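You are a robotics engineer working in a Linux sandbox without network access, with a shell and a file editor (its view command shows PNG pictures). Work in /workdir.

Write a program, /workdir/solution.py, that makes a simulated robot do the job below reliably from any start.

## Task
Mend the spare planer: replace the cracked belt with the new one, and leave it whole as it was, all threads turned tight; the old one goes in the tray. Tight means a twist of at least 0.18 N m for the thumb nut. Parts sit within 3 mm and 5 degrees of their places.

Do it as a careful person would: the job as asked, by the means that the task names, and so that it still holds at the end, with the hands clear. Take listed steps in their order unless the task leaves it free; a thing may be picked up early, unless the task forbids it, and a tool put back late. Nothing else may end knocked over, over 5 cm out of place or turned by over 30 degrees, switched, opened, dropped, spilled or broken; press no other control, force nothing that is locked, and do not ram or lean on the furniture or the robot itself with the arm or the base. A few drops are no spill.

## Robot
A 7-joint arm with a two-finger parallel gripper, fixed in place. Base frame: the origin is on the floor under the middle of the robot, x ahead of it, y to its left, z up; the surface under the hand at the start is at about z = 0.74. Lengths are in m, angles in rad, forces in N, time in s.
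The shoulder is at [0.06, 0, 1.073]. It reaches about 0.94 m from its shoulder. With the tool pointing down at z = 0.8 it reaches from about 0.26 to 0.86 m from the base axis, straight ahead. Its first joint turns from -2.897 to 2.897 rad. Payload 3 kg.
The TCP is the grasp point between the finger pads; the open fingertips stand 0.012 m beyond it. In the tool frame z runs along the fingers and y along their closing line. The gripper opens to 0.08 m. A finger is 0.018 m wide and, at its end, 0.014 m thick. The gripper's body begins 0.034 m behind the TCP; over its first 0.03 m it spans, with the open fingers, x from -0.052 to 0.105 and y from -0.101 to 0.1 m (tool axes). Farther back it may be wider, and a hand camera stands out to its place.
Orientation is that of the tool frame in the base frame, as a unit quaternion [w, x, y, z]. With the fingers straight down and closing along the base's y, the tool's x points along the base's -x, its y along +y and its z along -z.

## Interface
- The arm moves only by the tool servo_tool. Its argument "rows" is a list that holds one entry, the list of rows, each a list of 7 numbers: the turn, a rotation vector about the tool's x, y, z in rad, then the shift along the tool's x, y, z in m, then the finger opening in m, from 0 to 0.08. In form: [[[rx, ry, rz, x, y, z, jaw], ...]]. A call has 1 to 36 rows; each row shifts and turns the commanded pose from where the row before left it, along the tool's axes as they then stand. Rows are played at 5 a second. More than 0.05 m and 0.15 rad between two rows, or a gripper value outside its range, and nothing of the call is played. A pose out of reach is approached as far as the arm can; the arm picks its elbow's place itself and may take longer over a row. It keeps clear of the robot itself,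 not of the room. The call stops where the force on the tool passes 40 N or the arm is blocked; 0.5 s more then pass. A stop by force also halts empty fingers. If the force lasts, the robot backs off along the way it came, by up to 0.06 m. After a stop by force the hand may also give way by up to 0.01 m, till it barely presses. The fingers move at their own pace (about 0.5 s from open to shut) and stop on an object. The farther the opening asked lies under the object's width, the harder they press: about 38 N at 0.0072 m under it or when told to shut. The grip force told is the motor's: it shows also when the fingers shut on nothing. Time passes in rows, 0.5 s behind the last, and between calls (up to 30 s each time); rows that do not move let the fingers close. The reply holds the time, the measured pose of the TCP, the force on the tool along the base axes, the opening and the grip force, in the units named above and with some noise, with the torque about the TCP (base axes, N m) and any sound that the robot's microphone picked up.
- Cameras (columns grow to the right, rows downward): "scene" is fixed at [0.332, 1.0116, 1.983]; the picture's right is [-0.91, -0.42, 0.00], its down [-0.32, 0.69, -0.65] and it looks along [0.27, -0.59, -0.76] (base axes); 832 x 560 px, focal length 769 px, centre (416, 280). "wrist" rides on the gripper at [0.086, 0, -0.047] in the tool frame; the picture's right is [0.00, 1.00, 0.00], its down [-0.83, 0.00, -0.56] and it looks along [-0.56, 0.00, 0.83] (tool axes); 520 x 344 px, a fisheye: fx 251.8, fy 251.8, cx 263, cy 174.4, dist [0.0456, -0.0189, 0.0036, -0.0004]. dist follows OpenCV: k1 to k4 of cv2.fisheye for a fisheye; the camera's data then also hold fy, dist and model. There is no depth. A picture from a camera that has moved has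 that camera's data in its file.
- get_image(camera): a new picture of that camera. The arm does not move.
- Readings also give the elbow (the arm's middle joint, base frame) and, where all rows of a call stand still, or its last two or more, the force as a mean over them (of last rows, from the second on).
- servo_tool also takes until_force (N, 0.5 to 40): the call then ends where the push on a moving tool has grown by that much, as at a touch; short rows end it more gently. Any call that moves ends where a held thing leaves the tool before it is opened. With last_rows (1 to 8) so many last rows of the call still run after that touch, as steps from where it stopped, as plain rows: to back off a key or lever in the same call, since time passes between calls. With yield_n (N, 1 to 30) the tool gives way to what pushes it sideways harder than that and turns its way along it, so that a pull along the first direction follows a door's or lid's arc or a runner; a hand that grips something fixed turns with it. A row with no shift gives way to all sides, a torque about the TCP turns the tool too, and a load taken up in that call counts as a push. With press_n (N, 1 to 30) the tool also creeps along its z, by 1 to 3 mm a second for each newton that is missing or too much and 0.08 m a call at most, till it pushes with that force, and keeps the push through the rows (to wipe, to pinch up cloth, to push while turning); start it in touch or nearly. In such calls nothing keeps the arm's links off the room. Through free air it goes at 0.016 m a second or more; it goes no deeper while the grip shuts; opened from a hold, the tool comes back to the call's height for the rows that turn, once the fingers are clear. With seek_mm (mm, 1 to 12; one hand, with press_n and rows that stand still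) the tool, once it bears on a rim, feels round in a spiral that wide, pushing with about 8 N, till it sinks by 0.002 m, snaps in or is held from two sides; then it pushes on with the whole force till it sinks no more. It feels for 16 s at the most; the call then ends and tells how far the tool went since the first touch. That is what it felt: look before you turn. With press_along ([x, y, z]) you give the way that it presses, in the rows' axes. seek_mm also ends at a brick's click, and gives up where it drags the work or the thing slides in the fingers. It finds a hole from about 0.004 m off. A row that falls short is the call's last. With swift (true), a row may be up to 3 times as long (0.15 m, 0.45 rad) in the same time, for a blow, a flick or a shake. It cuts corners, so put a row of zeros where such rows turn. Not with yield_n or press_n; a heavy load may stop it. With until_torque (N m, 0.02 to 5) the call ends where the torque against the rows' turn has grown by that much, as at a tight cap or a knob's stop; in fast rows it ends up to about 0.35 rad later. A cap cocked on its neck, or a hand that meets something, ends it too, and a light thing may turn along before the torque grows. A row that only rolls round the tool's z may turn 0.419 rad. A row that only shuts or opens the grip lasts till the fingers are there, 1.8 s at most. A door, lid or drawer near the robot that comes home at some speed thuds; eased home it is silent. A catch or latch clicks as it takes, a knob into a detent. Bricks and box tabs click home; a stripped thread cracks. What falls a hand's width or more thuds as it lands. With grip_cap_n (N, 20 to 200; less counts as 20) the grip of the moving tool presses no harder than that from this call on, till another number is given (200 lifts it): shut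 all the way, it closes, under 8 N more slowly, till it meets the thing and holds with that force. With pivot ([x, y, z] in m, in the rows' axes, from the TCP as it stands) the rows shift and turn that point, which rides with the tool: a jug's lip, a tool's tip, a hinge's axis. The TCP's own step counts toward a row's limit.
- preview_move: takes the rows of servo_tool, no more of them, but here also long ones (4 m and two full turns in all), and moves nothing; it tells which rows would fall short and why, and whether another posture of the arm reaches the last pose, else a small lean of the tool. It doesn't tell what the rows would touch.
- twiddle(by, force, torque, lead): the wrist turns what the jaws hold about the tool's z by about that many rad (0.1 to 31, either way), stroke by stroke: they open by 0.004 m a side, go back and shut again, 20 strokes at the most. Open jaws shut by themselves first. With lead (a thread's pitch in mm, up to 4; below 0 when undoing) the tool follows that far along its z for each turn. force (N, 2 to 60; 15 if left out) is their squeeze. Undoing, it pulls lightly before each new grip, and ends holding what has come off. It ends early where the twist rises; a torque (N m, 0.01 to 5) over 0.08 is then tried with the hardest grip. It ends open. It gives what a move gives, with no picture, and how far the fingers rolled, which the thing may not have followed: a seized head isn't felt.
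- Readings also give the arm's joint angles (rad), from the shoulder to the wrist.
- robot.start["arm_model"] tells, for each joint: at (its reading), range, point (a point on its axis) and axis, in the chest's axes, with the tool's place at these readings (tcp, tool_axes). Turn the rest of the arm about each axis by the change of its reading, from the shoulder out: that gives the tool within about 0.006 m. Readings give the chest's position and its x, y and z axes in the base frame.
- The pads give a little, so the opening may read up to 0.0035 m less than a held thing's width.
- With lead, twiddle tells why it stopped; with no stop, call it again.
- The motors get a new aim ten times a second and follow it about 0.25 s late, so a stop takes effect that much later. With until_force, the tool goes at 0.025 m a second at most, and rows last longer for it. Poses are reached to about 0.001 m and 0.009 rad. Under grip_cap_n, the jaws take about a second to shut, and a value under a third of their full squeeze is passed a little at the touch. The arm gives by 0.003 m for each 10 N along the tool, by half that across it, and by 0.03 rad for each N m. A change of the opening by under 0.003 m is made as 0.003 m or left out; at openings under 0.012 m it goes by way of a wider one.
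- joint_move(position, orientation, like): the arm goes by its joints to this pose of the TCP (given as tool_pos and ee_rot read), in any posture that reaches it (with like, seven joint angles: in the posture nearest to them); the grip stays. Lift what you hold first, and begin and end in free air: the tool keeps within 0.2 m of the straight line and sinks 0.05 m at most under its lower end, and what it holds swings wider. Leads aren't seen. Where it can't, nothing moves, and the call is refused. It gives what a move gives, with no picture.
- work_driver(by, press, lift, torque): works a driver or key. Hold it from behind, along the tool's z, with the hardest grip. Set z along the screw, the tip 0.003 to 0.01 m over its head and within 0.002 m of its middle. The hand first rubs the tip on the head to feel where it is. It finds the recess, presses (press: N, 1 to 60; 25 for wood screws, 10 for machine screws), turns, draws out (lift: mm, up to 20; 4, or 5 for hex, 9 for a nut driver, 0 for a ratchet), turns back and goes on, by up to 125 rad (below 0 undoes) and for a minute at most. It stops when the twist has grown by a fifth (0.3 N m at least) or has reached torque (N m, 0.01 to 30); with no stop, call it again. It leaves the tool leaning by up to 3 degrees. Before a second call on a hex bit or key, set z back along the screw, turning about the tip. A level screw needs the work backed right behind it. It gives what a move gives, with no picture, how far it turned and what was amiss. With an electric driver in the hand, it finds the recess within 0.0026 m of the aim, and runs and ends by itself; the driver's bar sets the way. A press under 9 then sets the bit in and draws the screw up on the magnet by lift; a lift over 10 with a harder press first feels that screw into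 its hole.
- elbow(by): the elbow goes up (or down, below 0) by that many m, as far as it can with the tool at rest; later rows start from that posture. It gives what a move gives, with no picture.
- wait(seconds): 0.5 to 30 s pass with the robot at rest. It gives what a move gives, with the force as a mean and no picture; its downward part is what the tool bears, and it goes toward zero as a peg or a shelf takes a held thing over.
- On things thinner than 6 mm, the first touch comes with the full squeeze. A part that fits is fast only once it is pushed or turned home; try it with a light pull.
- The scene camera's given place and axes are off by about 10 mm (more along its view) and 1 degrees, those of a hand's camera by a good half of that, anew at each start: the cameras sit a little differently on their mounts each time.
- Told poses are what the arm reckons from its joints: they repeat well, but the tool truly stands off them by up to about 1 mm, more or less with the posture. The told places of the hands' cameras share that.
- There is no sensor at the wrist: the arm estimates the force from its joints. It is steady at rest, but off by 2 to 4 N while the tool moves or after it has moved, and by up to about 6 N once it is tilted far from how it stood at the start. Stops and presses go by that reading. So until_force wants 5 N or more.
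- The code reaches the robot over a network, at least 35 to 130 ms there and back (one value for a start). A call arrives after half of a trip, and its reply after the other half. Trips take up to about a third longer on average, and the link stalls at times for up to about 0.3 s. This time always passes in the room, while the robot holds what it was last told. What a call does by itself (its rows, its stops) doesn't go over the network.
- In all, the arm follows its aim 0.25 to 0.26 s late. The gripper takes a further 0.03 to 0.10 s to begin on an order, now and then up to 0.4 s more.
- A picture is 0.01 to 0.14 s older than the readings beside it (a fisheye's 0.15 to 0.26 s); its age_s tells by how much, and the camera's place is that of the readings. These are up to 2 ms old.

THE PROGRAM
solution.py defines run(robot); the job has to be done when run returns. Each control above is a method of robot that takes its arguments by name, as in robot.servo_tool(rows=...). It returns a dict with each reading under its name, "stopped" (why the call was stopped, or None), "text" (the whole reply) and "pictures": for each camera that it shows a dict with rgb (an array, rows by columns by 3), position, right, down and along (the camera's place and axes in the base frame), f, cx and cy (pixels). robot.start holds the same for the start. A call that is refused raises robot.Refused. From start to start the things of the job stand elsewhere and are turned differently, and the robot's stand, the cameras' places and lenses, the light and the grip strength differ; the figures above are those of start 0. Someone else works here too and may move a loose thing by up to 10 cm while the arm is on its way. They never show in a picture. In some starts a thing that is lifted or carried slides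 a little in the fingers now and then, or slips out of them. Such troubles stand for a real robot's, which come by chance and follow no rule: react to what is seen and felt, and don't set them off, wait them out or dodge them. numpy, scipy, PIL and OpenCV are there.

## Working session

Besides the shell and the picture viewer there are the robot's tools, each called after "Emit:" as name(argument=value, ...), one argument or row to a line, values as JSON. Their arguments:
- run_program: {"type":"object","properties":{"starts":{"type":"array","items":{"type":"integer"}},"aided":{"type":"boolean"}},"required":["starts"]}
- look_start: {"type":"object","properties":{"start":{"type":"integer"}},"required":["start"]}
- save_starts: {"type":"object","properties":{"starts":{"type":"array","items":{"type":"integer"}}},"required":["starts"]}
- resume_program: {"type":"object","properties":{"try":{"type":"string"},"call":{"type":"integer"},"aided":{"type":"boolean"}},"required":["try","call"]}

Start 0 reads:
time_s: 0.0
tool_pos: [0.3509, -0.2852, 1.1721]
ee_rot: [0.0, 0.001, 1.0, 0.0]
force: [0.0, 0.0, 0.1]
ft_torque: [0.0, 0.0, 0.0]
opening: 0.08
finger_force: 0.0
joint angles: [-0.52, -0.494, -0.209, 2.293, -0.101, 1.335, -0.681]
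elbow: [-0.0169, 0.0239, 1.3891]
chest position: [-0.0002, 0.0, 1.0731]
chest axes: [[1.0, 0.0, 0.0], [0.0, 1.0, 0.0], [0.0, 0.0, 1.0]]
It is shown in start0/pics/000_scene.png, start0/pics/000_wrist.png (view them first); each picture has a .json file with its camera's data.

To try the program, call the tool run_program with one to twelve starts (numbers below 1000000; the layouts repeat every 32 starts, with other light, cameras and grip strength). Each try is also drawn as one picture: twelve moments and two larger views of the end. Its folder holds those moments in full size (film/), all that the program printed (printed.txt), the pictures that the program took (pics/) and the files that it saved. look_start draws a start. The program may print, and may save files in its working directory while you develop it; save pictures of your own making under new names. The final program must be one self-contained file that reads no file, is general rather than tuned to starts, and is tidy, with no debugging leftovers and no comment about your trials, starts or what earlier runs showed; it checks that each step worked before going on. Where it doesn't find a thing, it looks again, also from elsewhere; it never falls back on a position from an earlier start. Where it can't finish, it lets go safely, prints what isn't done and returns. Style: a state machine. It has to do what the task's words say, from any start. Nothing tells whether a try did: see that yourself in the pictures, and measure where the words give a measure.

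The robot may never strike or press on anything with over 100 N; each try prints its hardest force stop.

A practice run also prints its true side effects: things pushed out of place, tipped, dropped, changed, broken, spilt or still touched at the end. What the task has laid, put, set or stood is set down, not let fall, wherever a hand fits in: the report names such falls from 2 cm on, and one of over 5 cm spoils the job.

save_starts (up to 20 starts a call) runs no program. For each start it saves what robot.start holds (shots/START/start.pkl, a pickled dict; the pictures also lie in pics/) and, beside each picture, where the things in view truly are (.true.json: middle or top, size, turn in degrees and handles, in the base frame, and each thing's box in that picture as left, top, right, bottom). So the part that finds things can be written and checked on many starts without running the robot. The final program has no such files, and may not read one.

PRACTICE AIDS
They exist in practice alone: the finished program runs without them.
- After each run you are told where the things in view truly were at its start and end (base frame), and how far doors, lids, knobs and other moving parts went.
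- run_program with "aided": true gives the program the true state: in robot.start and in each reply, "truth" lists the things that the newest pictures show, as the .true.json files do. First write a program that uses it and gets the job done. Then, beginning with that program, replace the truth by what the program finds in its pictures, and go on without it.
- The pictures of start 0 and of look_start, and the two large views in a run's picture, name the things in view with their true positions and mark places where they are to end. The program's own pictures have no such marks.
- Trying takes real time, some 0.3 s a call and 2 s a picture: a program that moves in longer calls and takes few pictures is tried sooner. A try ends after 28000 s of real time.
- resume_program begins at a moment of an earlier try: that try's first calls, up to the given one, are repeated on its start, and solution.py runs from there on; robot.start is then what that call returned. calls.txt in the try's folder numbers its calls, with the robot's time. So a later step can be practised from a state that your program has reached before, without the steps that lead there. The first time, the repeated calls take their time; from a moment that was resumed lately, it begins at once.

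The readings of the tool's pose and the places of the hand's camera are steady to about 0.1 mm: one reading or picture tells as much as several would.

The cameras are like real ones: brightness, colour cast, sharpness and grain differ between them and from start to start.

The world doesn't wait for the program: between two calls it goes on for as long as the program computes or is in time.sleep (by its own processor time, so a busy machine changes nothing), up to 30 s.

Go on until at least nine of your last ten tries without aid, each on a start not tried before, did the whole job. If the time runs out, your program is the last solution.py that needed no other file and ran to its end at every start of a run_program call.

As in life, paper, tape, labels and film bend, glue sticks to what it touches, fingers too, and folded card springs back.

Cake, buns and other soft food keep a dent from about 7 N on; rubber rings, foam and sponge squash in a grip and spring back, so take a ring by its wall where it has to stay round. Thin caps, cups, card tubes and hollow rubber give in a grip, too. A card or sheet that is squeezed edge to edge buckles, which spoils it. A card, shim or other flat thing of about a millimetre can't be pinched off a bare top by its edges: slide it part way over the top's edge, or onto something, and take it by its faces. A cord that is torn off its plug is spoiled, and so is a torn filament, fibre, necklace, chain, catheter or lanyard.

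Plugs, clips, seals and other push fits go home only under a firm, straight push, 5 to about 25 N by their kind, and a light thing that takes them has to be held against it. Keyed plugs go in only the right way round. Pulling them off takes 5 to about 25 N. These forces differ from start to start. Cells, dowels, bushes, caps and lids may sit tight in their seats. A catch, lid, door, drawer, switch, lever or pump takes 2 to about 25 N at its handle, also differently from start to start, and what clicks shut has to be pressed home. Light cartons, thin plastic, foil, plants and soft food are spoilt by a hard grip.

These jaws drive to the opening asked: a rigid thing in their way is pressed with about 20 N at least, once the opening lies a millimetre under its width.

```bash
cd /workdir; ls -laR . | head -50; cat start0/pics/*.json; nproc; free -g; python3 -c "import cv2, scipy, numpy; print(cv2.__version__, scipy.__version__, numpy.__version__)"
```

```text
.:
total 16
drwxr-xr-x  4 agent agent 4096 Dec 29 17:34 .
drwxr-xr-x 22 root  root  4096 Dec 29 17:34 ..
drwxr-xr-x  2 agent agent 4096 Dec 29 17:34 pics
drwxr-xr-x  3 agent agent 4096 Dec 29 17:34 start0

./pics:
total 8
drwxr-xr-x 2 agent agent 4096 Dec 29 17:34 .
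drwxr-xr-x 4 agent agent 4096 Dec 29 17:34 ..

./start0:
total 12
drwxr-xr-x 3 agent agent 4096 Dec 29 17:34 .
drwxr-xr-x 4 agent agent 4096 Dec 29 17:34 ..
drwxr-xr-x 2 agent agent 4096 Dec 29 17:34 pics

./start0/pics:
total 896
drwxr-xr-x 2 agent agent   4096 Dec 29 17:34 .
drwxr-xr-x 3 agent agent   4096 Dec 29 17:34 ..
-rw-r--r-- 1 agent agent    196 Jan  1  1970 000_scene.json
-rw-r--r-- 1 agent agent 655062 Jan  1  1970 000_scene.png
-rw-r--r-- 1 agent agent    271 Jan  1  1970 000_wrist.json
-rw-r--r-- 1 agent agent 245205 Jan  1  1970 000_wrist.png
{"position": [0.332, 1.0116, 1.983], "right": [-0.9083, -0.4182, 0.0], "down": [-0.3171, 0.6886, -0.6521], "along": [0.2727, -0.5924, -0.7581], "f": 769.3, "cx": 416.0, "cy": 280.0, "age_s": 0.04}{"position": [0.2658, -0.2841, 1.2199], "right": [0.0016, 1.0, 0.0014], "down": [0.826, -0.0022, 0.5637], "along": [0.5637, 0.0002, -0.826], "f": 251.8, "cx": 263.0, "cy": 174.4, "fy": 251.8, "dist": [0.0456, -0.0189, 0.0036, -0.0004], "model": "fisheye", "age_s": 0.182}2
               total        used        free      shared  buff/cache   available
Mem:               3           0           3           0           0           3
Swap:              0           0           0
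4.12.0 1.16.1 2.3.5
```

View /workdir/start0/pics/000_scene.png

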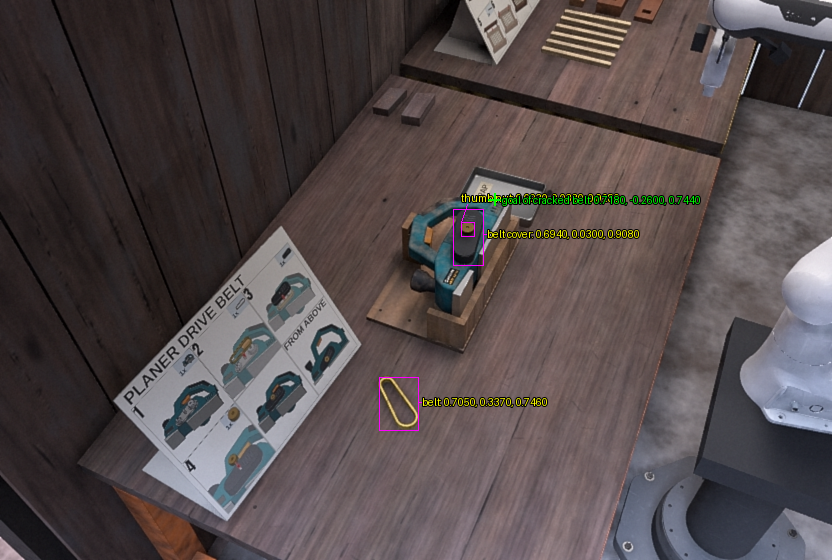

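View /workdir/start0/pics/000_wrist.png

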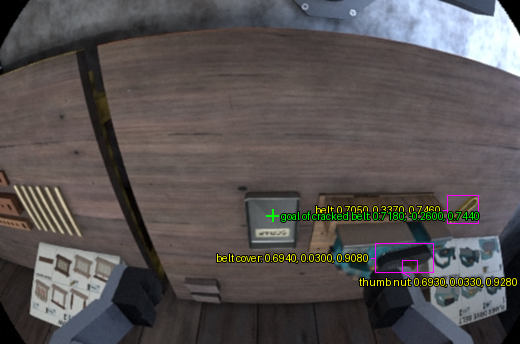

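Emit:
save_starts(
  starts=[0,1,2,3,4,5,6,7,8,9,10,11,12,13,14,15,16,17,18,19],
)

```text
shots/0: start.pkl, pics/000_scene.true.json, pics/000_wrist.true.json
shots/1: start.pkl, pics/000_scene.true.json, pics/000_wrist.true.json
shots/2: start.pkl, pics/000_scene.true.json, pics/000_wrist.true.json
shots/3: start.pkl, pics/000_scene.true.json, pics/000_wrist.true.json
shots/4: start.pkl, pics/000_scene.true.json, pics/000_wrist.true.json
shots/5: start.pkl, pics/000_scene.true.json, pics/000_wrist.true.json
shots/6: start.pkl, pics/000_scene.true.json, pics/000_wrist.true.json
shots/7: start.pkl, pics/000_scene.true.json, pics/000_wrist.true.json
shots/8: start.pkl, pics/000_scene.true.json, pics/000_wrist.true.json
shots/9: start.pkl, pics/000_scene.true.json, pics/000_wrist.true.json
shots/10: start.pkl, pics/000_scene.true.json, pics/000_wrist.true.json
shots/11: start.pkl, pics/000_scene.true.json, pics/000_wrist.true.json
shots/12: start.pkl, pics/000_scene.true.json, pics/000_wrist.true.json
shots/13: start.pkl, pics/000_scene.true.json, pics/000_wrist.true.json
shots/14: start.pkl, pics/000_scene.true.json, pics/000_wrist.true.json
shots/15: start.pkl, pics/000_scene.true.json, pics/000_wrist.true.json
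shots/16: start.pkl, pics/000_scene.true.json, pics/000_wrist.true.json
shots/17: start.pkl, pics/000_scene.true.json, pics/000_wrist.true.json
shots/18: start.pkl, pics/000_scene.true.json, pics/000_wrist.true.json
shots/19: start.pkl, pics/000_scene.true.json, pics/000_wrist.true.json
```

Emit:
look_start(
  start=1,
)

```text
time_s: 0.0
tool_pos: [0.4785, 0.0756, 1.1714]
ee_rot: [0.001, 0.0, 1.0, 0.0]
force: [-0.1, -0.1, -0.1]
ft_torque: [0.01, -0.01, 0.0]
opening: 0.0799
finger_force: 0.1
joint angles: [0.15, -0.426, 0.024, 2.25, 0.01, 1.316, 0.169]
elbow: [0.0051, -0.0059, 1.395]
chest position: [-0.0001, -0.0, 1.0729]
chest axes: [[1.0, 0.0, 0.0], [0.0, 1.0, 0.0], [0.0, 0.0, 1.0]]
pictures: runs/002_start1/pics/000_scene.png, runs/002_start1/pics/000_wrist.png
```

```bash
cd /workdir; ls -R shots/0 runs; cat shots/0/pics/*.true.json; echo; python3 -c "
import pickle
d=pickle.load(open('shots/0/start.pkl','rb'))
for k,v in d.items():
    if k=='pictures':
        for c,p in v.items(): print(c,{a:(b if a!='rgb' else b.shape) for a,b in p.items()})
    else: print(k,v)
"
```

```text
runs:
002_start1

runs/002_start1:
pics

runs/002_start1/pics:
000_scene.json
000_scene.png
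000_wrist.json
000_wrist.png

shots/0:
pics
start.pkl

shots/0/pics:
000_scene.json
000_scene.png
000_scene.true.json
000_wrist.json
000_wrist.png
000_wrist.true.json
{"time_s": 0.0, "things": [{"name": "belt", "centre": [0.705, 0.337, 0.746], "size": [0.117, 0.041, 0.012], "yaw": 142.0, "tilt": 0, "foot_top_z": [0.74, 0.752], "box": [379, 377, 418, 430]}, {"name": "belt cover", "centre": [0.694, 0.03, 0.908], "size": [0.128, 0.053, 0.025], "yaw": -76.0, "tilt": 0, "foot_top_z": [0.896, 0.921], "box": [453, 209, 483, 265]}, {"name": "thumb nut", "centre": [0.693, 0.033, 0.928], "size": [0.026, 0.026, 0.015], "yaw": -90.0, "tilt": 0, "foot_top_z": [0.921, 0.936], "box": [461, 222, 474, 236]}, {"name": "service scrap", "top": [0.718, -0.26, 0.744], "size": [0.124, 0.174], "yaw": -88.0}]}{"time_s": 0.0, "things": [{"name": "belt", "centre": [0.705, 0.337, 0.746], "size": [0.117, 0.041, 0.012], "yaw": 142.0, "tilt": 0, "foot_top_z": [0.74, 0.752], "box": [447, 195, 478, 223]}, {"name": "belt cover", "centre": [0.694, 0.03, 0.908], "size": [0.128, 0.053, 0.025], "yaw": -76.0, "tilt": 0, "foot_top_z": [0.896, 0.921], "box": [375, 243, 433, 272]}, {"name": "thumb nut", "centre": [0.693, 0.033, 0.928], "size": [0.026, 0.026, 0.015], "yaw": -90.0, "tilt": 0, "foot_top_z": [0.921, 0.936], "box": [402, 260, 417, 272]}, {"name": "service scrap", "top": [0.718, -0.26, 0.744], "size": [0.124, 0.174], "yaw": -88.0}]}
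stopped None
text time_s: 0.0
tool_pos: [0.3509, -0.2852, 1.1721]
ee_rot: [0.0, 0.001, 1.0, 0.0]
force: [0.0, 0.0, 0.1]
ft_torque: [0.0, 0.0, 0.0]
opening: 0.08
finger_force: 0.0
joint angles: [-0.52, -0.494, -0.209, 2.293, -0.101, 1.335, -0.681]
elbow: [-0.0169, 0.0239, 1.3891]
chest position: [-0.0002, 0.0, 1.0731]
chest axes: [[1.0, 0.0, 0.0], [0.0, 1.0, 0.0], [0.0, 0.0, 1.0]]
time_s 0.0
tool_pos [0.3509, -0.2852, 1.1721]
ee_rot [0.0, 0.001, 1.0, 0.0]
force [0.0, 0.0, 0.1]
ft_torque [0.0, 0.0, 0.0]
opening 0.08
finger_force 0.0
joint angles [-0.52, -0.494, -0.209, 2.293, -0.101, 1.335, -0.681]
elbow [-0.0169, 0.0239, 1.3891]
chest position [-0.0002, 0.0, 1.0731]
chest axes [[1.0, 0.0, 0.0], [0.0, 1.0, 0.0], [0.0, 0.0, 1.0]]
scene {'position': array([0.332 , 1.0116, 1.983 ]), 'right': array([-0.9083, -0.4182,  0.    ]), 'down': array([-0.3171,  0.6886, -0.6521]), 'along': array([ 0.2727, -0.5924, -0.7581]), 'f': 769.3, 'cx': 416.0, 'cy': 280.0, 'age_s': 0.04, 'rgb': (560, 832, 3)}
wrist {'position': array([ 0.2658, -0.2841,  1.2199]), 'right': array([0.0016, 1.    , 0.0014]), 'down': array([ 0.826 , -0.0022,  0.5637]), 'along': array([ 5.637e-01,  2.000e-04, -8.260e-01]), 'f': 251.8, 'cx': 263.0, 'cy': 174.4, 'fy': 251.8, 'dist': array([ 0.0456, -0.0189,  0.0036, -0.0004]), 'model': 'fisheye', 'age_s': 0.182, 'rgb': (344, 520, 3)}
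arm_model {'at': [-0.52011, -0.49375, -0.21014, 2.29301, -0.10105, 1.33448, -0.68068], 'range': [[-2.86234, 2.86234], [-1.72788, 1.72788], [-2.86234, 2.86234], [0.10472, 3.03687], [-2.86234, 2.86234], [-0.57596, 3.12414], [-3.64774, 2.07694]], 'point': [[0.06, 0.0, 0.0], [0.06, 0.0, 0.0], [-0.07, 0.0744, 0.2783], [-0.0169, 0.0242, 0.3165], [0.2826, -0.2297, 0.3063], [0.2826, -0.2297, 0.3063], [0.351, -0.2851, 0.1993]], 'axis': [[0.0, 0.0, 1.0], [0.497, 0.8677, 0.0], [-0.4113, 0.2356, 0.8805], [0.6455, 0.7573, 0.0989], [0.7547, -0.6128, -0.2343], [0.6305, 0.7762, 0.0009], [0.0005, 0.0007, -1.0]], 'slides': [False, False, False, False, False, False, False], 'tcp': [0.351, -0.2851, 0.0993], 'tool_axes': [[-1.0, 0.0015, -0.0005], [0.0015, 1.0, 0.0007], [0.0005, 0.0007, -1.0]]}
```

View /workdir/runs/002_start1/pics/000_scene.png

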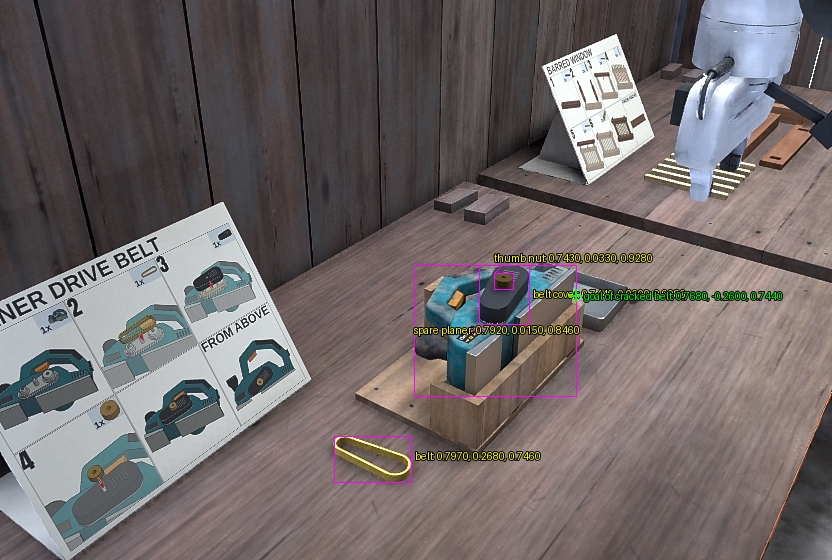

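View /workdir/runs/002_start1/pics/000_wrist.png

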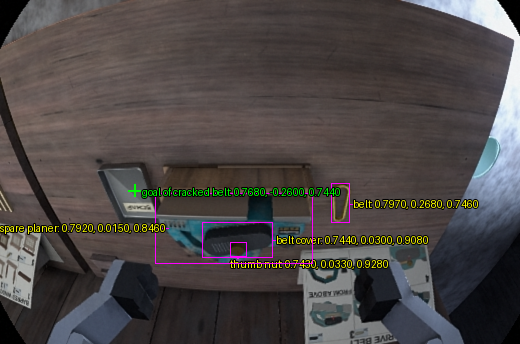

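Emit:
save_starts(
  starts=[20,21,22,23,24,25,26,27,28,29,30,31],
)

```text
shots/20: start.pkl, pics/000_scene.true.json, pics/000_wrist.true.json
shots/21: start.pkl, pics/000_scene.true.json, pics/000_wrist.true.json
shots/22: start.pkl, pics/000_scene.true.json, pics/000_wrist.true.json
shots/23: start.pkl, pics/000_scene.true.json, pics/000_wrist.true.json
shots/24: start.pkl, pics/000_scene.true.json, pics/000_wrist.true.json
shots/25: start.pkl, pics/000_scene.true.json, pics/000_wrist.true.json
shots/26: start.pkl, pics/000_scene.true.json, pics/000_wrist.true.json
shots/27: start.pkl, pics/000_scene.true.json, pics/000_wrist.true.json
shots/28: start.pkl, pics/000_scene.true.json, pics/000_wrist.true.json
shots/29: start.pkl, pics/000_scene.true.json, pics/000_wrist.true.json
shots/30: start.pkl, pics/000_scene.true.json, pics/000_wrist.true.json
shots/31: start.pkl, pics/000_scene.true.json, pics/000_wrist.true.json
```

```bash
cd /workdir; cat > tab.py <<'E'
import json,pickle,glob,numpy as np
for s in range(32):
    d=pickle.load(open(f'shots/{s}/start.pkl','rb'))
    T={}
    for c in ['scene','wrist']:
        for t in json.load(open(f'shots/{s}/pics/000_{c}.true.json'))['things']:
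            T[t['name']]=t
    print(s,'tool',d['tool_pos'],'cam',d['pictures']['scene']['position'],d['pictures']['scene']['f'],d['pictures']['scene']['rgb'].shape, d['chest position'], d['pictures']['wrist']['f'])
    for n,t in T.items():
        print('    ',n,t.get('centre',t.get('top')),t['size'],t['yaw'])
E
python3 tab.py
```

```text
0 tool [0.3509, -0.2852, 1.1721] cam [0.332  1.0116 1.983 ] 769.3 (560, 832, 3) [-0.0002, 0.0, 1.0731] 251.8
     belt [0.705, 0.337, 0.746] [0.117, 0.041, 0.012] 142.0
     belt cover [0.694, 0.03, 0.908] [0.128, 0.053, 0.025] -76.0
     thumb nut [0.693, 0.033, 0.928] [0.026, 0.026, 0.015] -90.0
     service scrap [0.718, -0.26, 0.744] [0.124, 0.174] -88.0
1 tool [0.4785, 0.0756, 1.1714] cam [0.3047 0.8537 1.4579] 765.1 (560, 832, 3) [-0.0001, -0.0, 1.0729] 251.8
     belt [0.797, 0.268, 0.746] [0.117, 0.041, 0.012] -174.0
     belt cover [0.744, 0.03, 0.908] [0.128, 0.053, 0.025] -76.0
     thumb nut [0.743, 0.033, 0.928] [0.026, 0.026, 0.015] -90.0
     service scrap [0.768, -0.26, 0.744] [0.124, 0.174] -88.0
     spare planer [0.792, 0.015, 0.846] [0.294, 0.178, 0.175] -90.0
2 tool [0.2007, 0.5017, 1.1673] cam [ 0.4352 -0.1388  1.6128] 693.8 (560, 832, 3) [-0.0, 0.0002, 1.073] 251.8
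     belt [0.393, 0.8, 0.746] [0.117, 0.041, 0.012] -90.0
     belt cover [0.505, 0.547, 0.908] [0.128, 0.053, 0.025] -31.0
     thumb nut [0.502, 0.548, 0.928] [0.026, 0.026, 0.015] -45.0
     service scrap [0.727, 0.359, 0.744] [0.124, 0.174] -43.0
3 tool [0.3192, -0.365, 1.2149] cam [0.4904 0.7755 1.6211] 670.0 (560, 832, 3) [-0.0001, 0.0001, 1.0728] 251.8
     belt [0.827, 0.174, 0.746] [0.117, 0.041, 0.012] -18.0
     belt cover [0.744, -0.07, 0.908] [0.128, 0.053, 0.025] -76.0
     thumb nut [0.743, -0.067, 0.928] [0.026, 0.026, 0.015] -90.0
     service scrap [0.768, -0.36, 0.744] [0.124, 0.174] -88.0
4 tool [0.1515, 0.4476, 1.1865] cam [-0.0883  0.9711  1.5547] 628.1 (560, 832, 3) [-0.0001, 0.0, 1.0729] 251.8
     belt [0.51, 0.622, 0.746] [0.117, 0.041, 0.012] -150.0
     belt cover [0.646, 0.476, 0.908] [0.128, 0.053, 0.025] -31.0
     thumb nut [0.644, 0.478, 0.928] [0.026, 0.026, 0.015] -45.0
     service scrap [0.868, 0.288, 0.744] [0.124, 0.174] -43.0
5 tool [0.3073, 0.369, 1.1645] cam [ 0.3681 -0.2901  1.4978] 709.5 (560, 832, 3) [-0.0, -0.0, 1.073] 251.8
     belt [0.409, 0.642, 0.746] [0.117, 0.041, 0.012] -72.0
     belt cover [0.576, 0.476, 0.908] [0.128, 0.053, 0.025] -31.0
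     thumb nut [0.573, 0.478, 0.928] [0.026, 0.026, 0.015] -45.0
     service scrap [0.798, 0.288, 0.744] [0.124, 0.174] -43.0
     spare planer [0.62, 0.5, 0.846] [0.294, 0.178, 0.175] -45.0
6 tool [0.3707, 0.2581, 1.1403] cam [ 0.0857 -0.5837  1.4826] 703.9 (560, 832, 3) [-0.0001, 0.0001, 1.073] 251.8
     belt [0.781, 0.205, 0.746] [0.117, 0.041, 0.012] 125.0
     belt cover [0.794, -0.02, 0.908] [0.128, 0.053, 0.025] -76.0
     thumb nut [0.793, -0.017, 0.928] [0.026, 0.026, 0.015] -90.0
     service scrap [0.818, -0.31, 0.744] [0.124, 0.174] -88.0
7 tool [0.5232, 0.1977, 1.1239] cam [ 0.3278 -0.656   1.5238] 607.0 (560, 832, 3) [-0.0001, 0.0, 1.0728] 251.8
     belt [0.717, 0.323, 0.746] [0.117, 0.041, 0.012] -10.0
     belt cover [0.744, -0.02, 0.908] [0.128, 0.053, 0.025] -76.0
     thumb nut [0.743, -0.017, 0.928] [0.026, 0.026, 0.015] -90.0
     service scrap [0.768, -0.31, 0.744] [0.124, 0.174] -88.0
     spare planer [0.792, -0.035, 0.846] [0.294, 0.178, 0.175] -90.0
8 tool [0.375, 0.3488, 1.1744] cam [ 0.0685 -0.3207  1.6981] 730.4 (560, 832, 3) [-0.0, -0.0002, 1.0731] 251.8
     belt [0.77, 0.27, 0.746] [0.117, 0.041, 0.012] 111.0
     belt cover [0.694, -0.02, 0.908] [0.128, 0.053, 0.025] -76.0
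     thumb nut [0.693, -0.017, 0.928] [0.026, 0.026, 0.015] -90.0
     service scrap [0.718, -0.31, 0.744] [0.124, 0.174] -88.0
9 tool [0.0442, -0.4428, 1.1586] cam [-0.1451 -0.4363  1.7682] 746.7 (560, 832, 3) [-0.0002, 0.0, 1.073] 251.8
     belt [0.728, -0.329, 0.746] [0.117, 0.041, 0.012] 66.0
     belt cover [0.547, -0.575, 0.908] [0.128, 0.053, 0.025] -121.0
     thumb nut [0.549, -0.573, 0.928] [0.026, 0.026, 0.015] -135.0
     service scrap [0.36, -0.797, 0.744] [0.124, 0.174] -133.0
10 tool [0.3264, -0.359, 1.1827] cam [ 0.294  -0.5018  1.7422] 683.1 (560, 832, 3) [-0.0001, 0.0001, 1.073] 251.8
     belt [0.813, 0.198, 0.746] [0.117, 0.041, 0.012] -45.0
     belt cover [0.744, -0.02, 0.908] [0.128, 0.053, 0.025] -76.0
     thumb nut [0.743, -0.017, 0.928] [0.026, 0.026, 0.015] -90.0
     service scrap [0.768, -0.31, 0.744] [0.124, 0.174] -88.0
11 tool [0.5253, 0.1622, 1.1693] cam [ 0.3979 -0.6447  1.6046] 609.8 (560, 832, 3) [-0.0001, 0.0002, 1.0731] 251.8
     belt [0.71, 0.247, 0.746] [0.117, 0.041, 0.012] -175.0
     belt cover [0.744, -0.07, 0.908] [0.128, 0.053, 0.025] -76.0
     thumb nut [0.743, -0.067, 0.928] [0.026, 0.026, 0.015] -90.0
     service scrap [0.768, -0.36, 0.744] [0.124, 0.174] -88.0
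12 tool [0.3635, -0.1675, 1.1681] cam [0.4275 0.6647 1.605 ] 727.0 (560, 832, 3) [0.0001, -0.0001, 1.0729] 251.8
     belt [0.584, 0.086, 0.746] [0.117, 0.041, 0.012] -30.0
     belt cover [0.694, -0.12, 0.908] [0.128, 0.053, 0.025] -76.0
     thumb nut [0.693, -0.117, 0.928] [0.026, 0.026, 0.015] -90.0
     service scrap [0.718, -0.41, 0.744] [0.124, 0.174] -88.0
13 tool [0.3779, -0.3037, 1.1614] cam [-0.129   0.6183  1.7341] 769.3 (560, 832, 3) [0.0002, 0.0001, 1.0731] 251.8
     belt [0.659, 0.175, 0.746] [0.117, 0.041, 0.012] 46.0
     belt cover [0.744, -0.12, 0.908] [0.128, 0.053, 0.025] -76.0
     thumb nut [0.743, -0.117, 0.928] [0.026, 0.026, 0.015] -90.0
     service scrap [0.768, -0.41, 0.744] [0.124, 0.174] -88.0
14 tool [0.3332, -0.2697, 1.2018] cam [ 0.5338 -0.7346  1.5774] 607.6 (560, 832, 3) [-0.0002, 0.0, 1.0731] 251.8
     belt [0.793, 0.273, 0.746] [0.117, 0.041, 0.012] 125.0
     belt cover [0.744, -0.02, 0.908] [0.128, 0.053, 0.025] -76.0
     thumb nut [0.743, -0.017, 0.928] [0.026, 0.026, 0.015] -90.0
     service scrap [0.768, -0.31, 0.744] [0.124, 0.174] -88.0
15 tool [0.4657, -0.1146, 1.2095] cam [0.5074 0.898  1.5907] 629.2 (560, 832, 3) [0.0, -0.0002, 1.0729] 251.8
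     belt [0.679, 0.426, 0.746] [0.117, 0.041, 0.012] 36.0
     belt cover [0.744, 0.03, 0.908] [0.128, 0.053, 0.025] -76.0
     thumb nut [0.743, 0.033, 0.928] [0.026, 0.026, 0.015] -90.0
     service scrap [0.768, -0.26, 0.744] [0.124, 0.174] -88.0
16 tool [0.4525, -0.1111, 1.1472] cam [0.3172 0.5833 1.6927] 679.8 (560, 832, 3) [-0.0, -0.0001, 1.0729] 251.8
     belt [0.748, 0.352, 0.746] [0.117, 0.041, 0.012] 161.0
     belt cover [0.794, -0.02, 0.908] [0.128, 0.053, 0.025] -76.0
     thumb nut [0.793, -0.017, 0.928] [0.026, 0.026, 0.015] -90.0
     service scrap [0.818, -0.31, 0.744] [0.124, 0.174] -88.0
17 tool [0.4622, 0.0342, 1.203] cam [ 0.2536 -0.6228  1.6405] 624.2 (560, 832, 3) [0.0, 0.0001, 1.0729] 251.8
     belt [0.818, 0.107, 0.746] [0.117, 0.041, 0.012] -68.0
     belt cover [0.694, -0.12, 0.908] [0.128, 0.053, 0.025] -76.0
     thumb nut [0.693, -0.117, 0.928] [0.026, 0.026, 0.015] -90.0
     service scrap [0.718, -0.41, 0.744] [0.124, 0.174] -88.0
18 tool [0.5471, 0.0493, 1.1467] cam [0.2904 0.8008 1.5611] 769.3 (560, 832, 3) [0.0001, -0.0, 1.073] 251.8
     belt [0.604, 0.151, 0.746] [0.117, 0.041, 0.012] 79.0
     belt cover [0.744, 0.03, 0.908] [0.128, 0.053, 0.025] -76.0
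     thumb nut [0.743, 0.033, 0.928] [0.026, 0.026, 0.015] -90.0
     service scrap [0.768, -0.26, 0.744] [0.124, 0.174] -88.0
     spare planer [0.792, 0.015, 0.846] [0.294, 0.178, 0.175] -90.0
19 tool [0.4904, 0.0785, 1.2016] cam [0.2996 0.5762 1.7553] 696.9 (560, 832, 3) [0.0001, -0.0002, 1.0729] 251.8
     belt [0.767, 0.398, 0.746] [0.117, 0.041, 0.012] -68.0
     belt cover [0.744, 0.13, 0.908] [0.128, 0.053, 0.025] -76.0
     thumb nut [0.743, 0.133, 0.928] [0.026, 0.026, 0.015] -90.0
     service scrap [0.768, -0.16, 0.744] [0.124, 0.174] -88.0
     spare planer [0.792, 0.115, 0.846] [0.294, 0.178, 0.175] -90.0
20 tool [0.4429, 0.2343, 1.1538] cam [0.4484 0.7089 1.6715] 769.3 (560, 832, 3) [0.0001, -0.0, 1.073] 251.8
     belt [0.776, 0.257, 0.746] [0.117, 0.041, 0.012] -26.0
     belt cover [0.794, 0.03, 0.908] [0.128, 0.053, 0.025] -76.0
     thumb nut [0.793, 0.033, 0.928] [0.026, 0.026, 0.015] -90.0
     service scrap [0.818, -0.26, 0.744] [0.124, 0.174] -88.0
21 tool [0.3961, 0.2803, 1.2081] cam [ 0.032  -0.8356  1.7112] 769.3 (560, 832, 3) [-0.0001, 0.0001, 1.073] 251.8
     belt [0.689, 0.285, 0.746] [0.117, 0.041, 0.012] -123.0
     belt cover [0.744, -0.02, 0.908] [0.128, 0.053, 0.025] -76.0
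     thumb nut [0.743, -0.017, 0.928] [0.026, 0.026, 0.015] -90.0
     service scrap [0.768, -0.31, 0.744] [0.124, 0.174] -88.0
22 tool [0.2797, 0.2946, 1.2041] cam [ 0.1123 -0.4998  2.1257] 769.3 (560, 832, 3) [-0.0001, 0.0, 1.0728] 251.8
     belt [0.798, 0.32, 0.746] [0.117, 0.041, 0.012] 120.0
     belt cover [0.794, 0.03, 0.908] [0.128, 0.053, 0.025] -76.0
     thumb nut [0.793, 0.033, 0.928] [0.026, 0.026, 0.015] -90.0
     service scrap [0.818, -0.26, 0.744] [0.124, 0.174] -88.0
23 tool [0.3295, -0.191, 1.154] cam [ 0.3208 -0.7507  1.4683] 624.1 (560, 832, 3) [0.0002, 0.0001, 1.0731] 251.8
     belt [0.765, 0.378, 0.746] [0.117, 0.041, 0.012] -144.0
     belt cover [0.744, -0.02, 0.908] [0.128, 0.053, 0.025] -76.0
     thumb nut [0.743, -0.017, 0.928] [0.026, 0.026, 0.015] -90.0
     service scrap [0.768, -0.31, 0.744] [0.124, 0.174] -88.0
24 tool [0.4167, 0.1234, 1.1692] cam [-0.2901  0.3674  1.5468] 704.8 (560, 832, 3) [-0.0001, 0.0, 1.0732] 251.8
     belt [0.394, 0.661, 0.746] [0.117, 0.041, 0.012] 38.0
     belt cover [0.576, 0.476, 0.908] [0.128, 0.053, 0.025] -31.0
     thumb nut [0.573, 0.478, 0.928] [0.026, 0.026, 0.015] -45.0
     service scrap [0.798, 0.288, 0.744] [0.124, 0.174] -43.0
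25 tool [0.4, 0.0922, 1.1401] cam [ 0.1469 -0.5992  1.5611] 665.0 (560, 832, 3) [0.0001, -0.0002, 1.0729] 251.8
     belt [0.7, 0.171, 0.746] [0.117, 0.041, 0.012] -93.0
     belt cover [0.694, -0.07, 0.908] [0.128, 0.053, 0.025] -76.0
     thumb nut [0.693, -0.067, 0.928] [0.026, 0.026, 0.015] -90.0
     service scrap [0.718, -0.36, 0.744] [0.124, 0.174] -88.0
26 tool [0.3021, 0.4257, 1.1766] cam [-0.069   0.6916  1.7161] 769.3 (560, 832, 3) [0.0001, -0.0, 1.0731] 251.8
     belt [0.48, 0.68, 0.746] [0.117, 0.041, 0.012] 138.0
     belt cover [0.576, 0.476, 0.908] [0.128, 0.053, 0.025] -31.0
     thumb nut [0.573, 0.478, 0.928] [0.026, 0.026, 0.015] -45.0
     service scrap [0.798, 0.288, 0.744] [0.124, 0.174] -43.0
     spare planer [0.62, 0.5, 0.846] [0.294, 0.178, 0.175] -45.0
27 tool [0.0438, 0.5419, 1.2185] cam [ 0.3903 -0.1502  1.6699] 707.2 (560, 832, 3) [-0.0001, -0.0, 1.0731] 251.8
     belt [0.335, 0.69, 0.746] [0.117, 0.041, 0.012] -9.0
     belt cover [0.505, 0.547, 0.908] [0.128, 0.053, 0.025] -31.0
     thumb nut [0.503, 0.548, 0.928] [0.026, 0.026, 0.015] -45.0
     service scrap [0.727, 0.359, 0.744] [0.124, 0.174] -43.0
28 tool [0.4836, -0.1963, 1.2028] cam [0.4435 0.676  1.5256] 768.2 (560, 832, 3) [-0.0, -0.0, 1.073] 251.8
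     belt [0.782, 0.079, 0.746] [0.117, 0.041, 0.012] -148.0
     belt cover [0.794, -0.12, 0.908] [0.128, 0.053, 0.025] -76.0
     thumb nut [0.793, -0.117, 0.928] [0.026, 0.026, 0.015] -90.0
     service scrap [0.818, -0.41, 0.744] [0.124, 0.174] -88.0
29 tool [0.385, 0.3911, 1.1697] cam [ 0.1897 -0.5443  1.5688] 681.9 (560, 832, 3) [-0.0001, -0.0001, 1.0732] 251.8
     belt [0.687, 0.209, 0.746] [0.117, 0.041, 0.012] -108.0
     belt cover [0.794, 0.03, 0.908] [0.128, 0.053, 0.025] -76.0
     thumb nut [0.793, 0.033, 0.928] [0.026, 0.026, 0.015] -90.0
     service scrap [0.818, -0.26, 0.744] [0.124, 0.174] -88.0
30 tool [0.3558, -0.1315, 1.2083] cam [0.2175 0.528  1.7241] 769.3 (560, 832, 3) [-0.0001, 0.0001, 1.0731] 251.8
     belt [0.799, 0.139, 0.746] [0.117, 0.041, 0.012] -106.0
     belt cover [0.744, -0.12, 0.908] [0.128, 0.053, 0.025] -76.0
     thumb nut [0.743, -0.117, 0.928] [0.026, 0.026, 0.015] -90.0
     service scrap [0.768, -0.41, 0.744] [0.124, 0.174] -88.0
31 tool [0.2971, 0.3756, 1.171] cam [ 0.1479 -0.221   1.7705] 769.3 (560, 832, 3) [0.0, -0.0001, 1.0731] 251.8
     belt [0.812, 0.457, 0.746] [0.117, 0.041, 0.012] -137.0
     belt cover [0.744, 0.13, 0.908] [0.128, 0.053, 0.025] -76.0
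     thumb nut [0.743, 0.133, 0.928] [0.026, 0.026, 0.015] -90.0
     service scrap [0.768, -0.16, 0.744] [0.124, 0.174] -88.0
```

```bash
cd /workdir; mkdir -p v; cat > mont.py <<'E'
import cv2,numpy as np,sys
def mont(ims,cols,scale=1):
    ims=[cv2.resize(i,None,fx=scale,fy=scale,interpolation=cv2.INTER_AREA if scale<1 else cv2.INTER_CUBIC) for i in ims]
    h=max(i.shape[0] for i in ims);w=max(i.shape[1] for i in ims)
    rows=(len(ims)+cols-1)//cols
    M=np.zeros((rows*h,cols*w,3),np.uint8)
    for k,i in enumerate(ims):
        M[k//cols*h:k//cols*h+i.shape[0],k%cols*w:k%cols*w+i.shape[1]]=i
    return M
if __name__=='__main__':
    for g in range(2):
        ims=[]
        for s in range(16*g,16*g+16):
            i=cv2.imread(f'shots/{s}/pics/000_scene.png'); cv2.putText(i,str(s),(10,50),0,1.6,(0,255,255),3); ims.append(i)
        cv2.imwrite(f'v/scene{g}.png',mont(ims,4,0.55))
E
python3 mont.py
```

```text
(no output)
```

View /workdir/v/scene0.png

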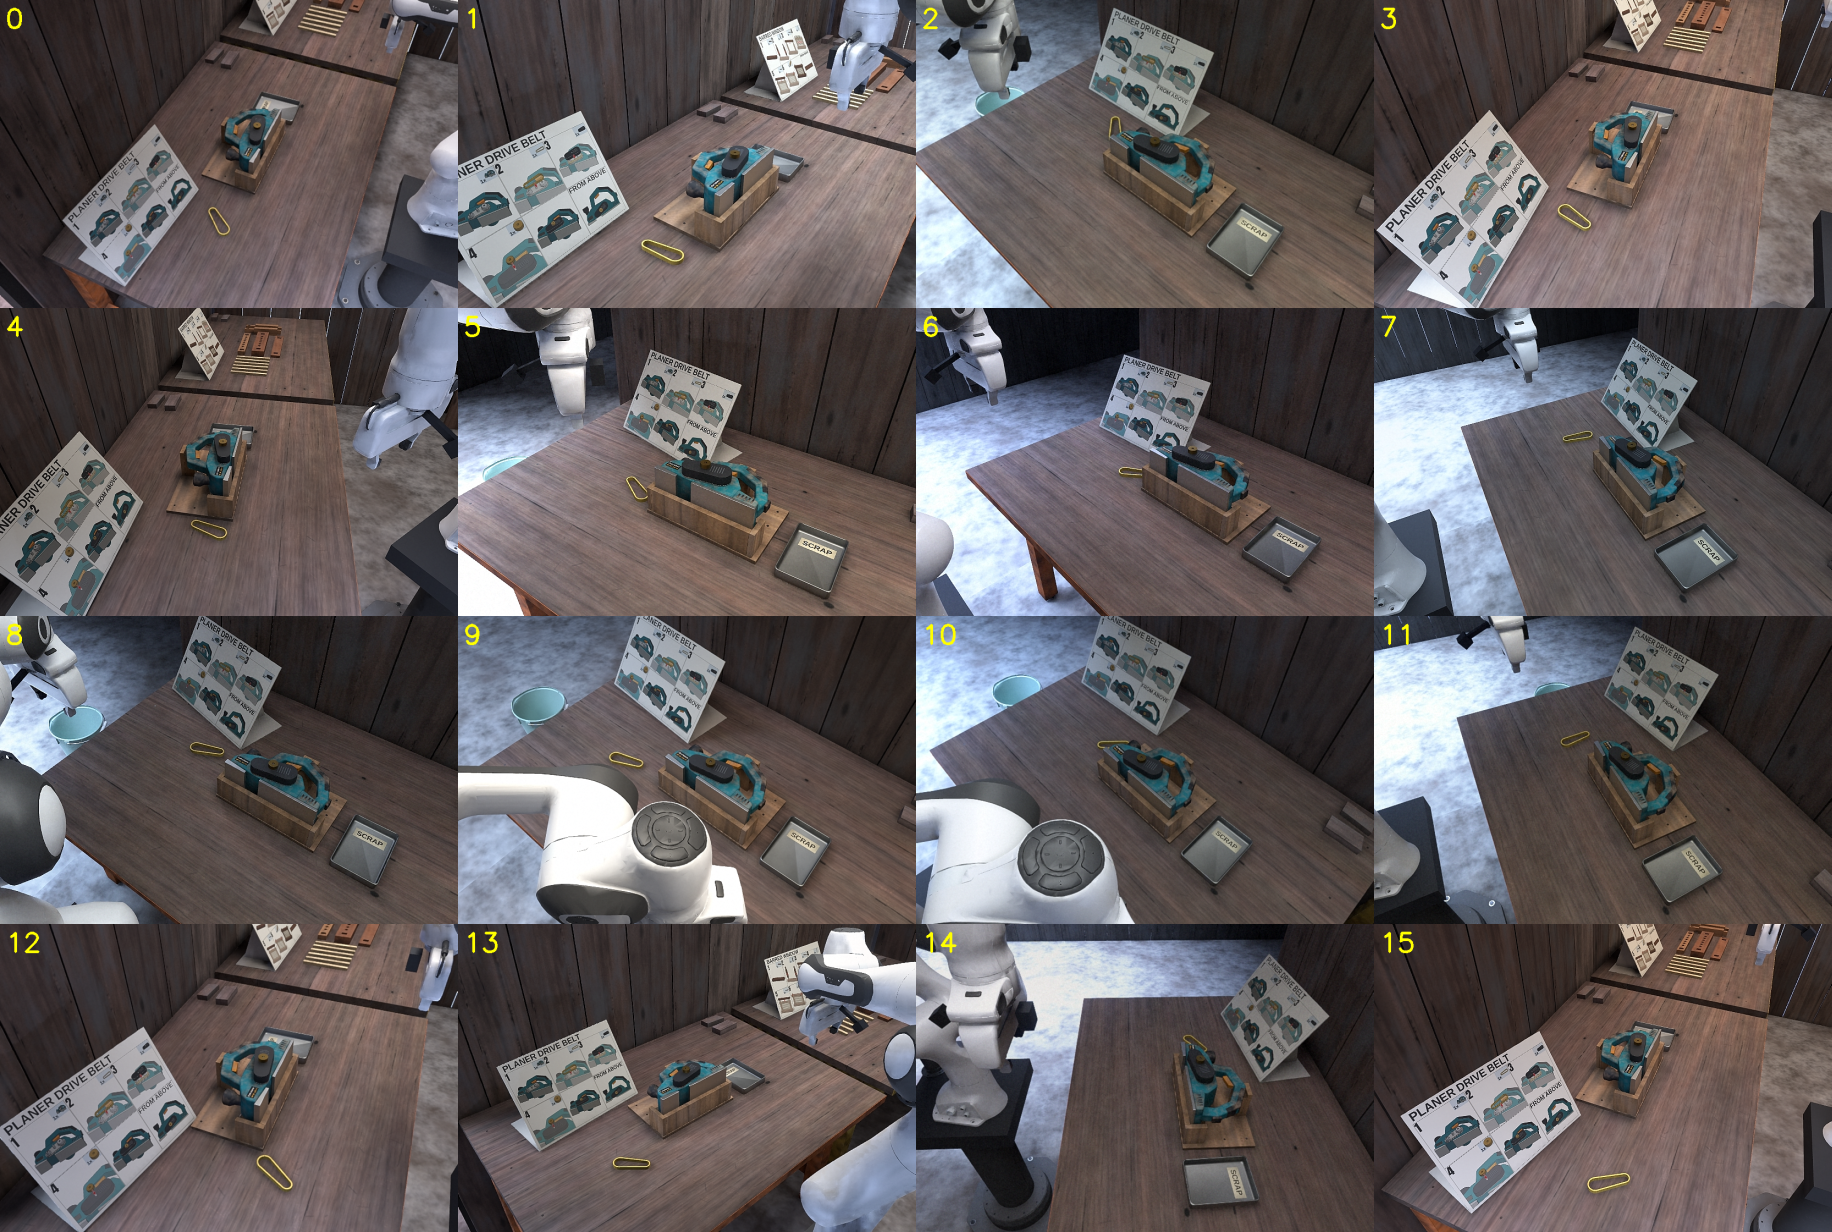

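View /workdir/v/scene1.png

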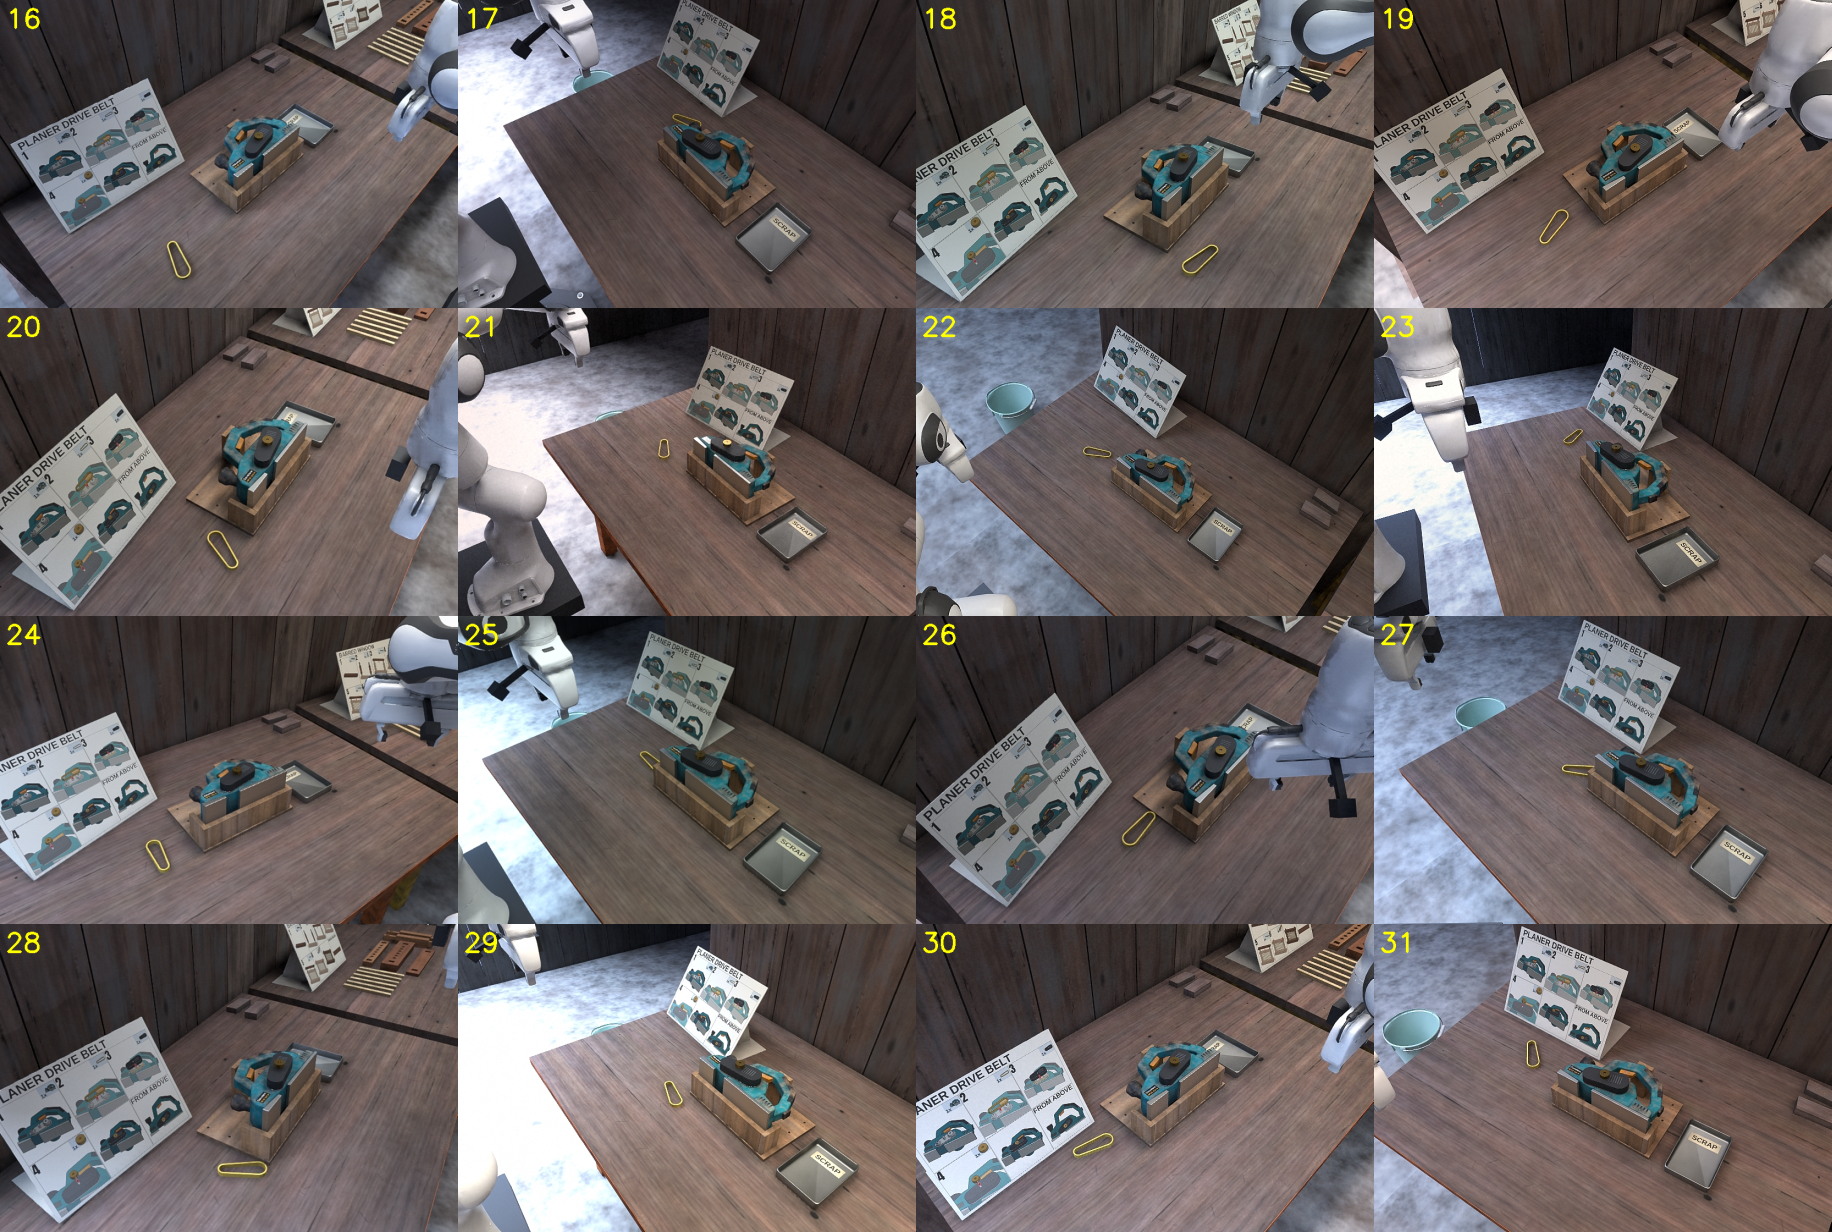

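```bash
cd /workdir; python3 -c "
import cv2
i=cv2.imread('shots/28/pics/000_scene.png')
cv2.imwrite('v/a.png',cv2.resize(i[160:550,0:360],None,fx=3.3,fy=3.3,interpolation=cv2.INTER_CUBIC))
i=cv2.imread('shots/1/pics/000_scene.png')
cv2.imwrite('v/b.png',cv2.resize(i[240:500,320:650],None,fx=3.5,fy=3.5,interpolation=cv2.INTER_CUBIC))
"
```

```text
(no output)
```

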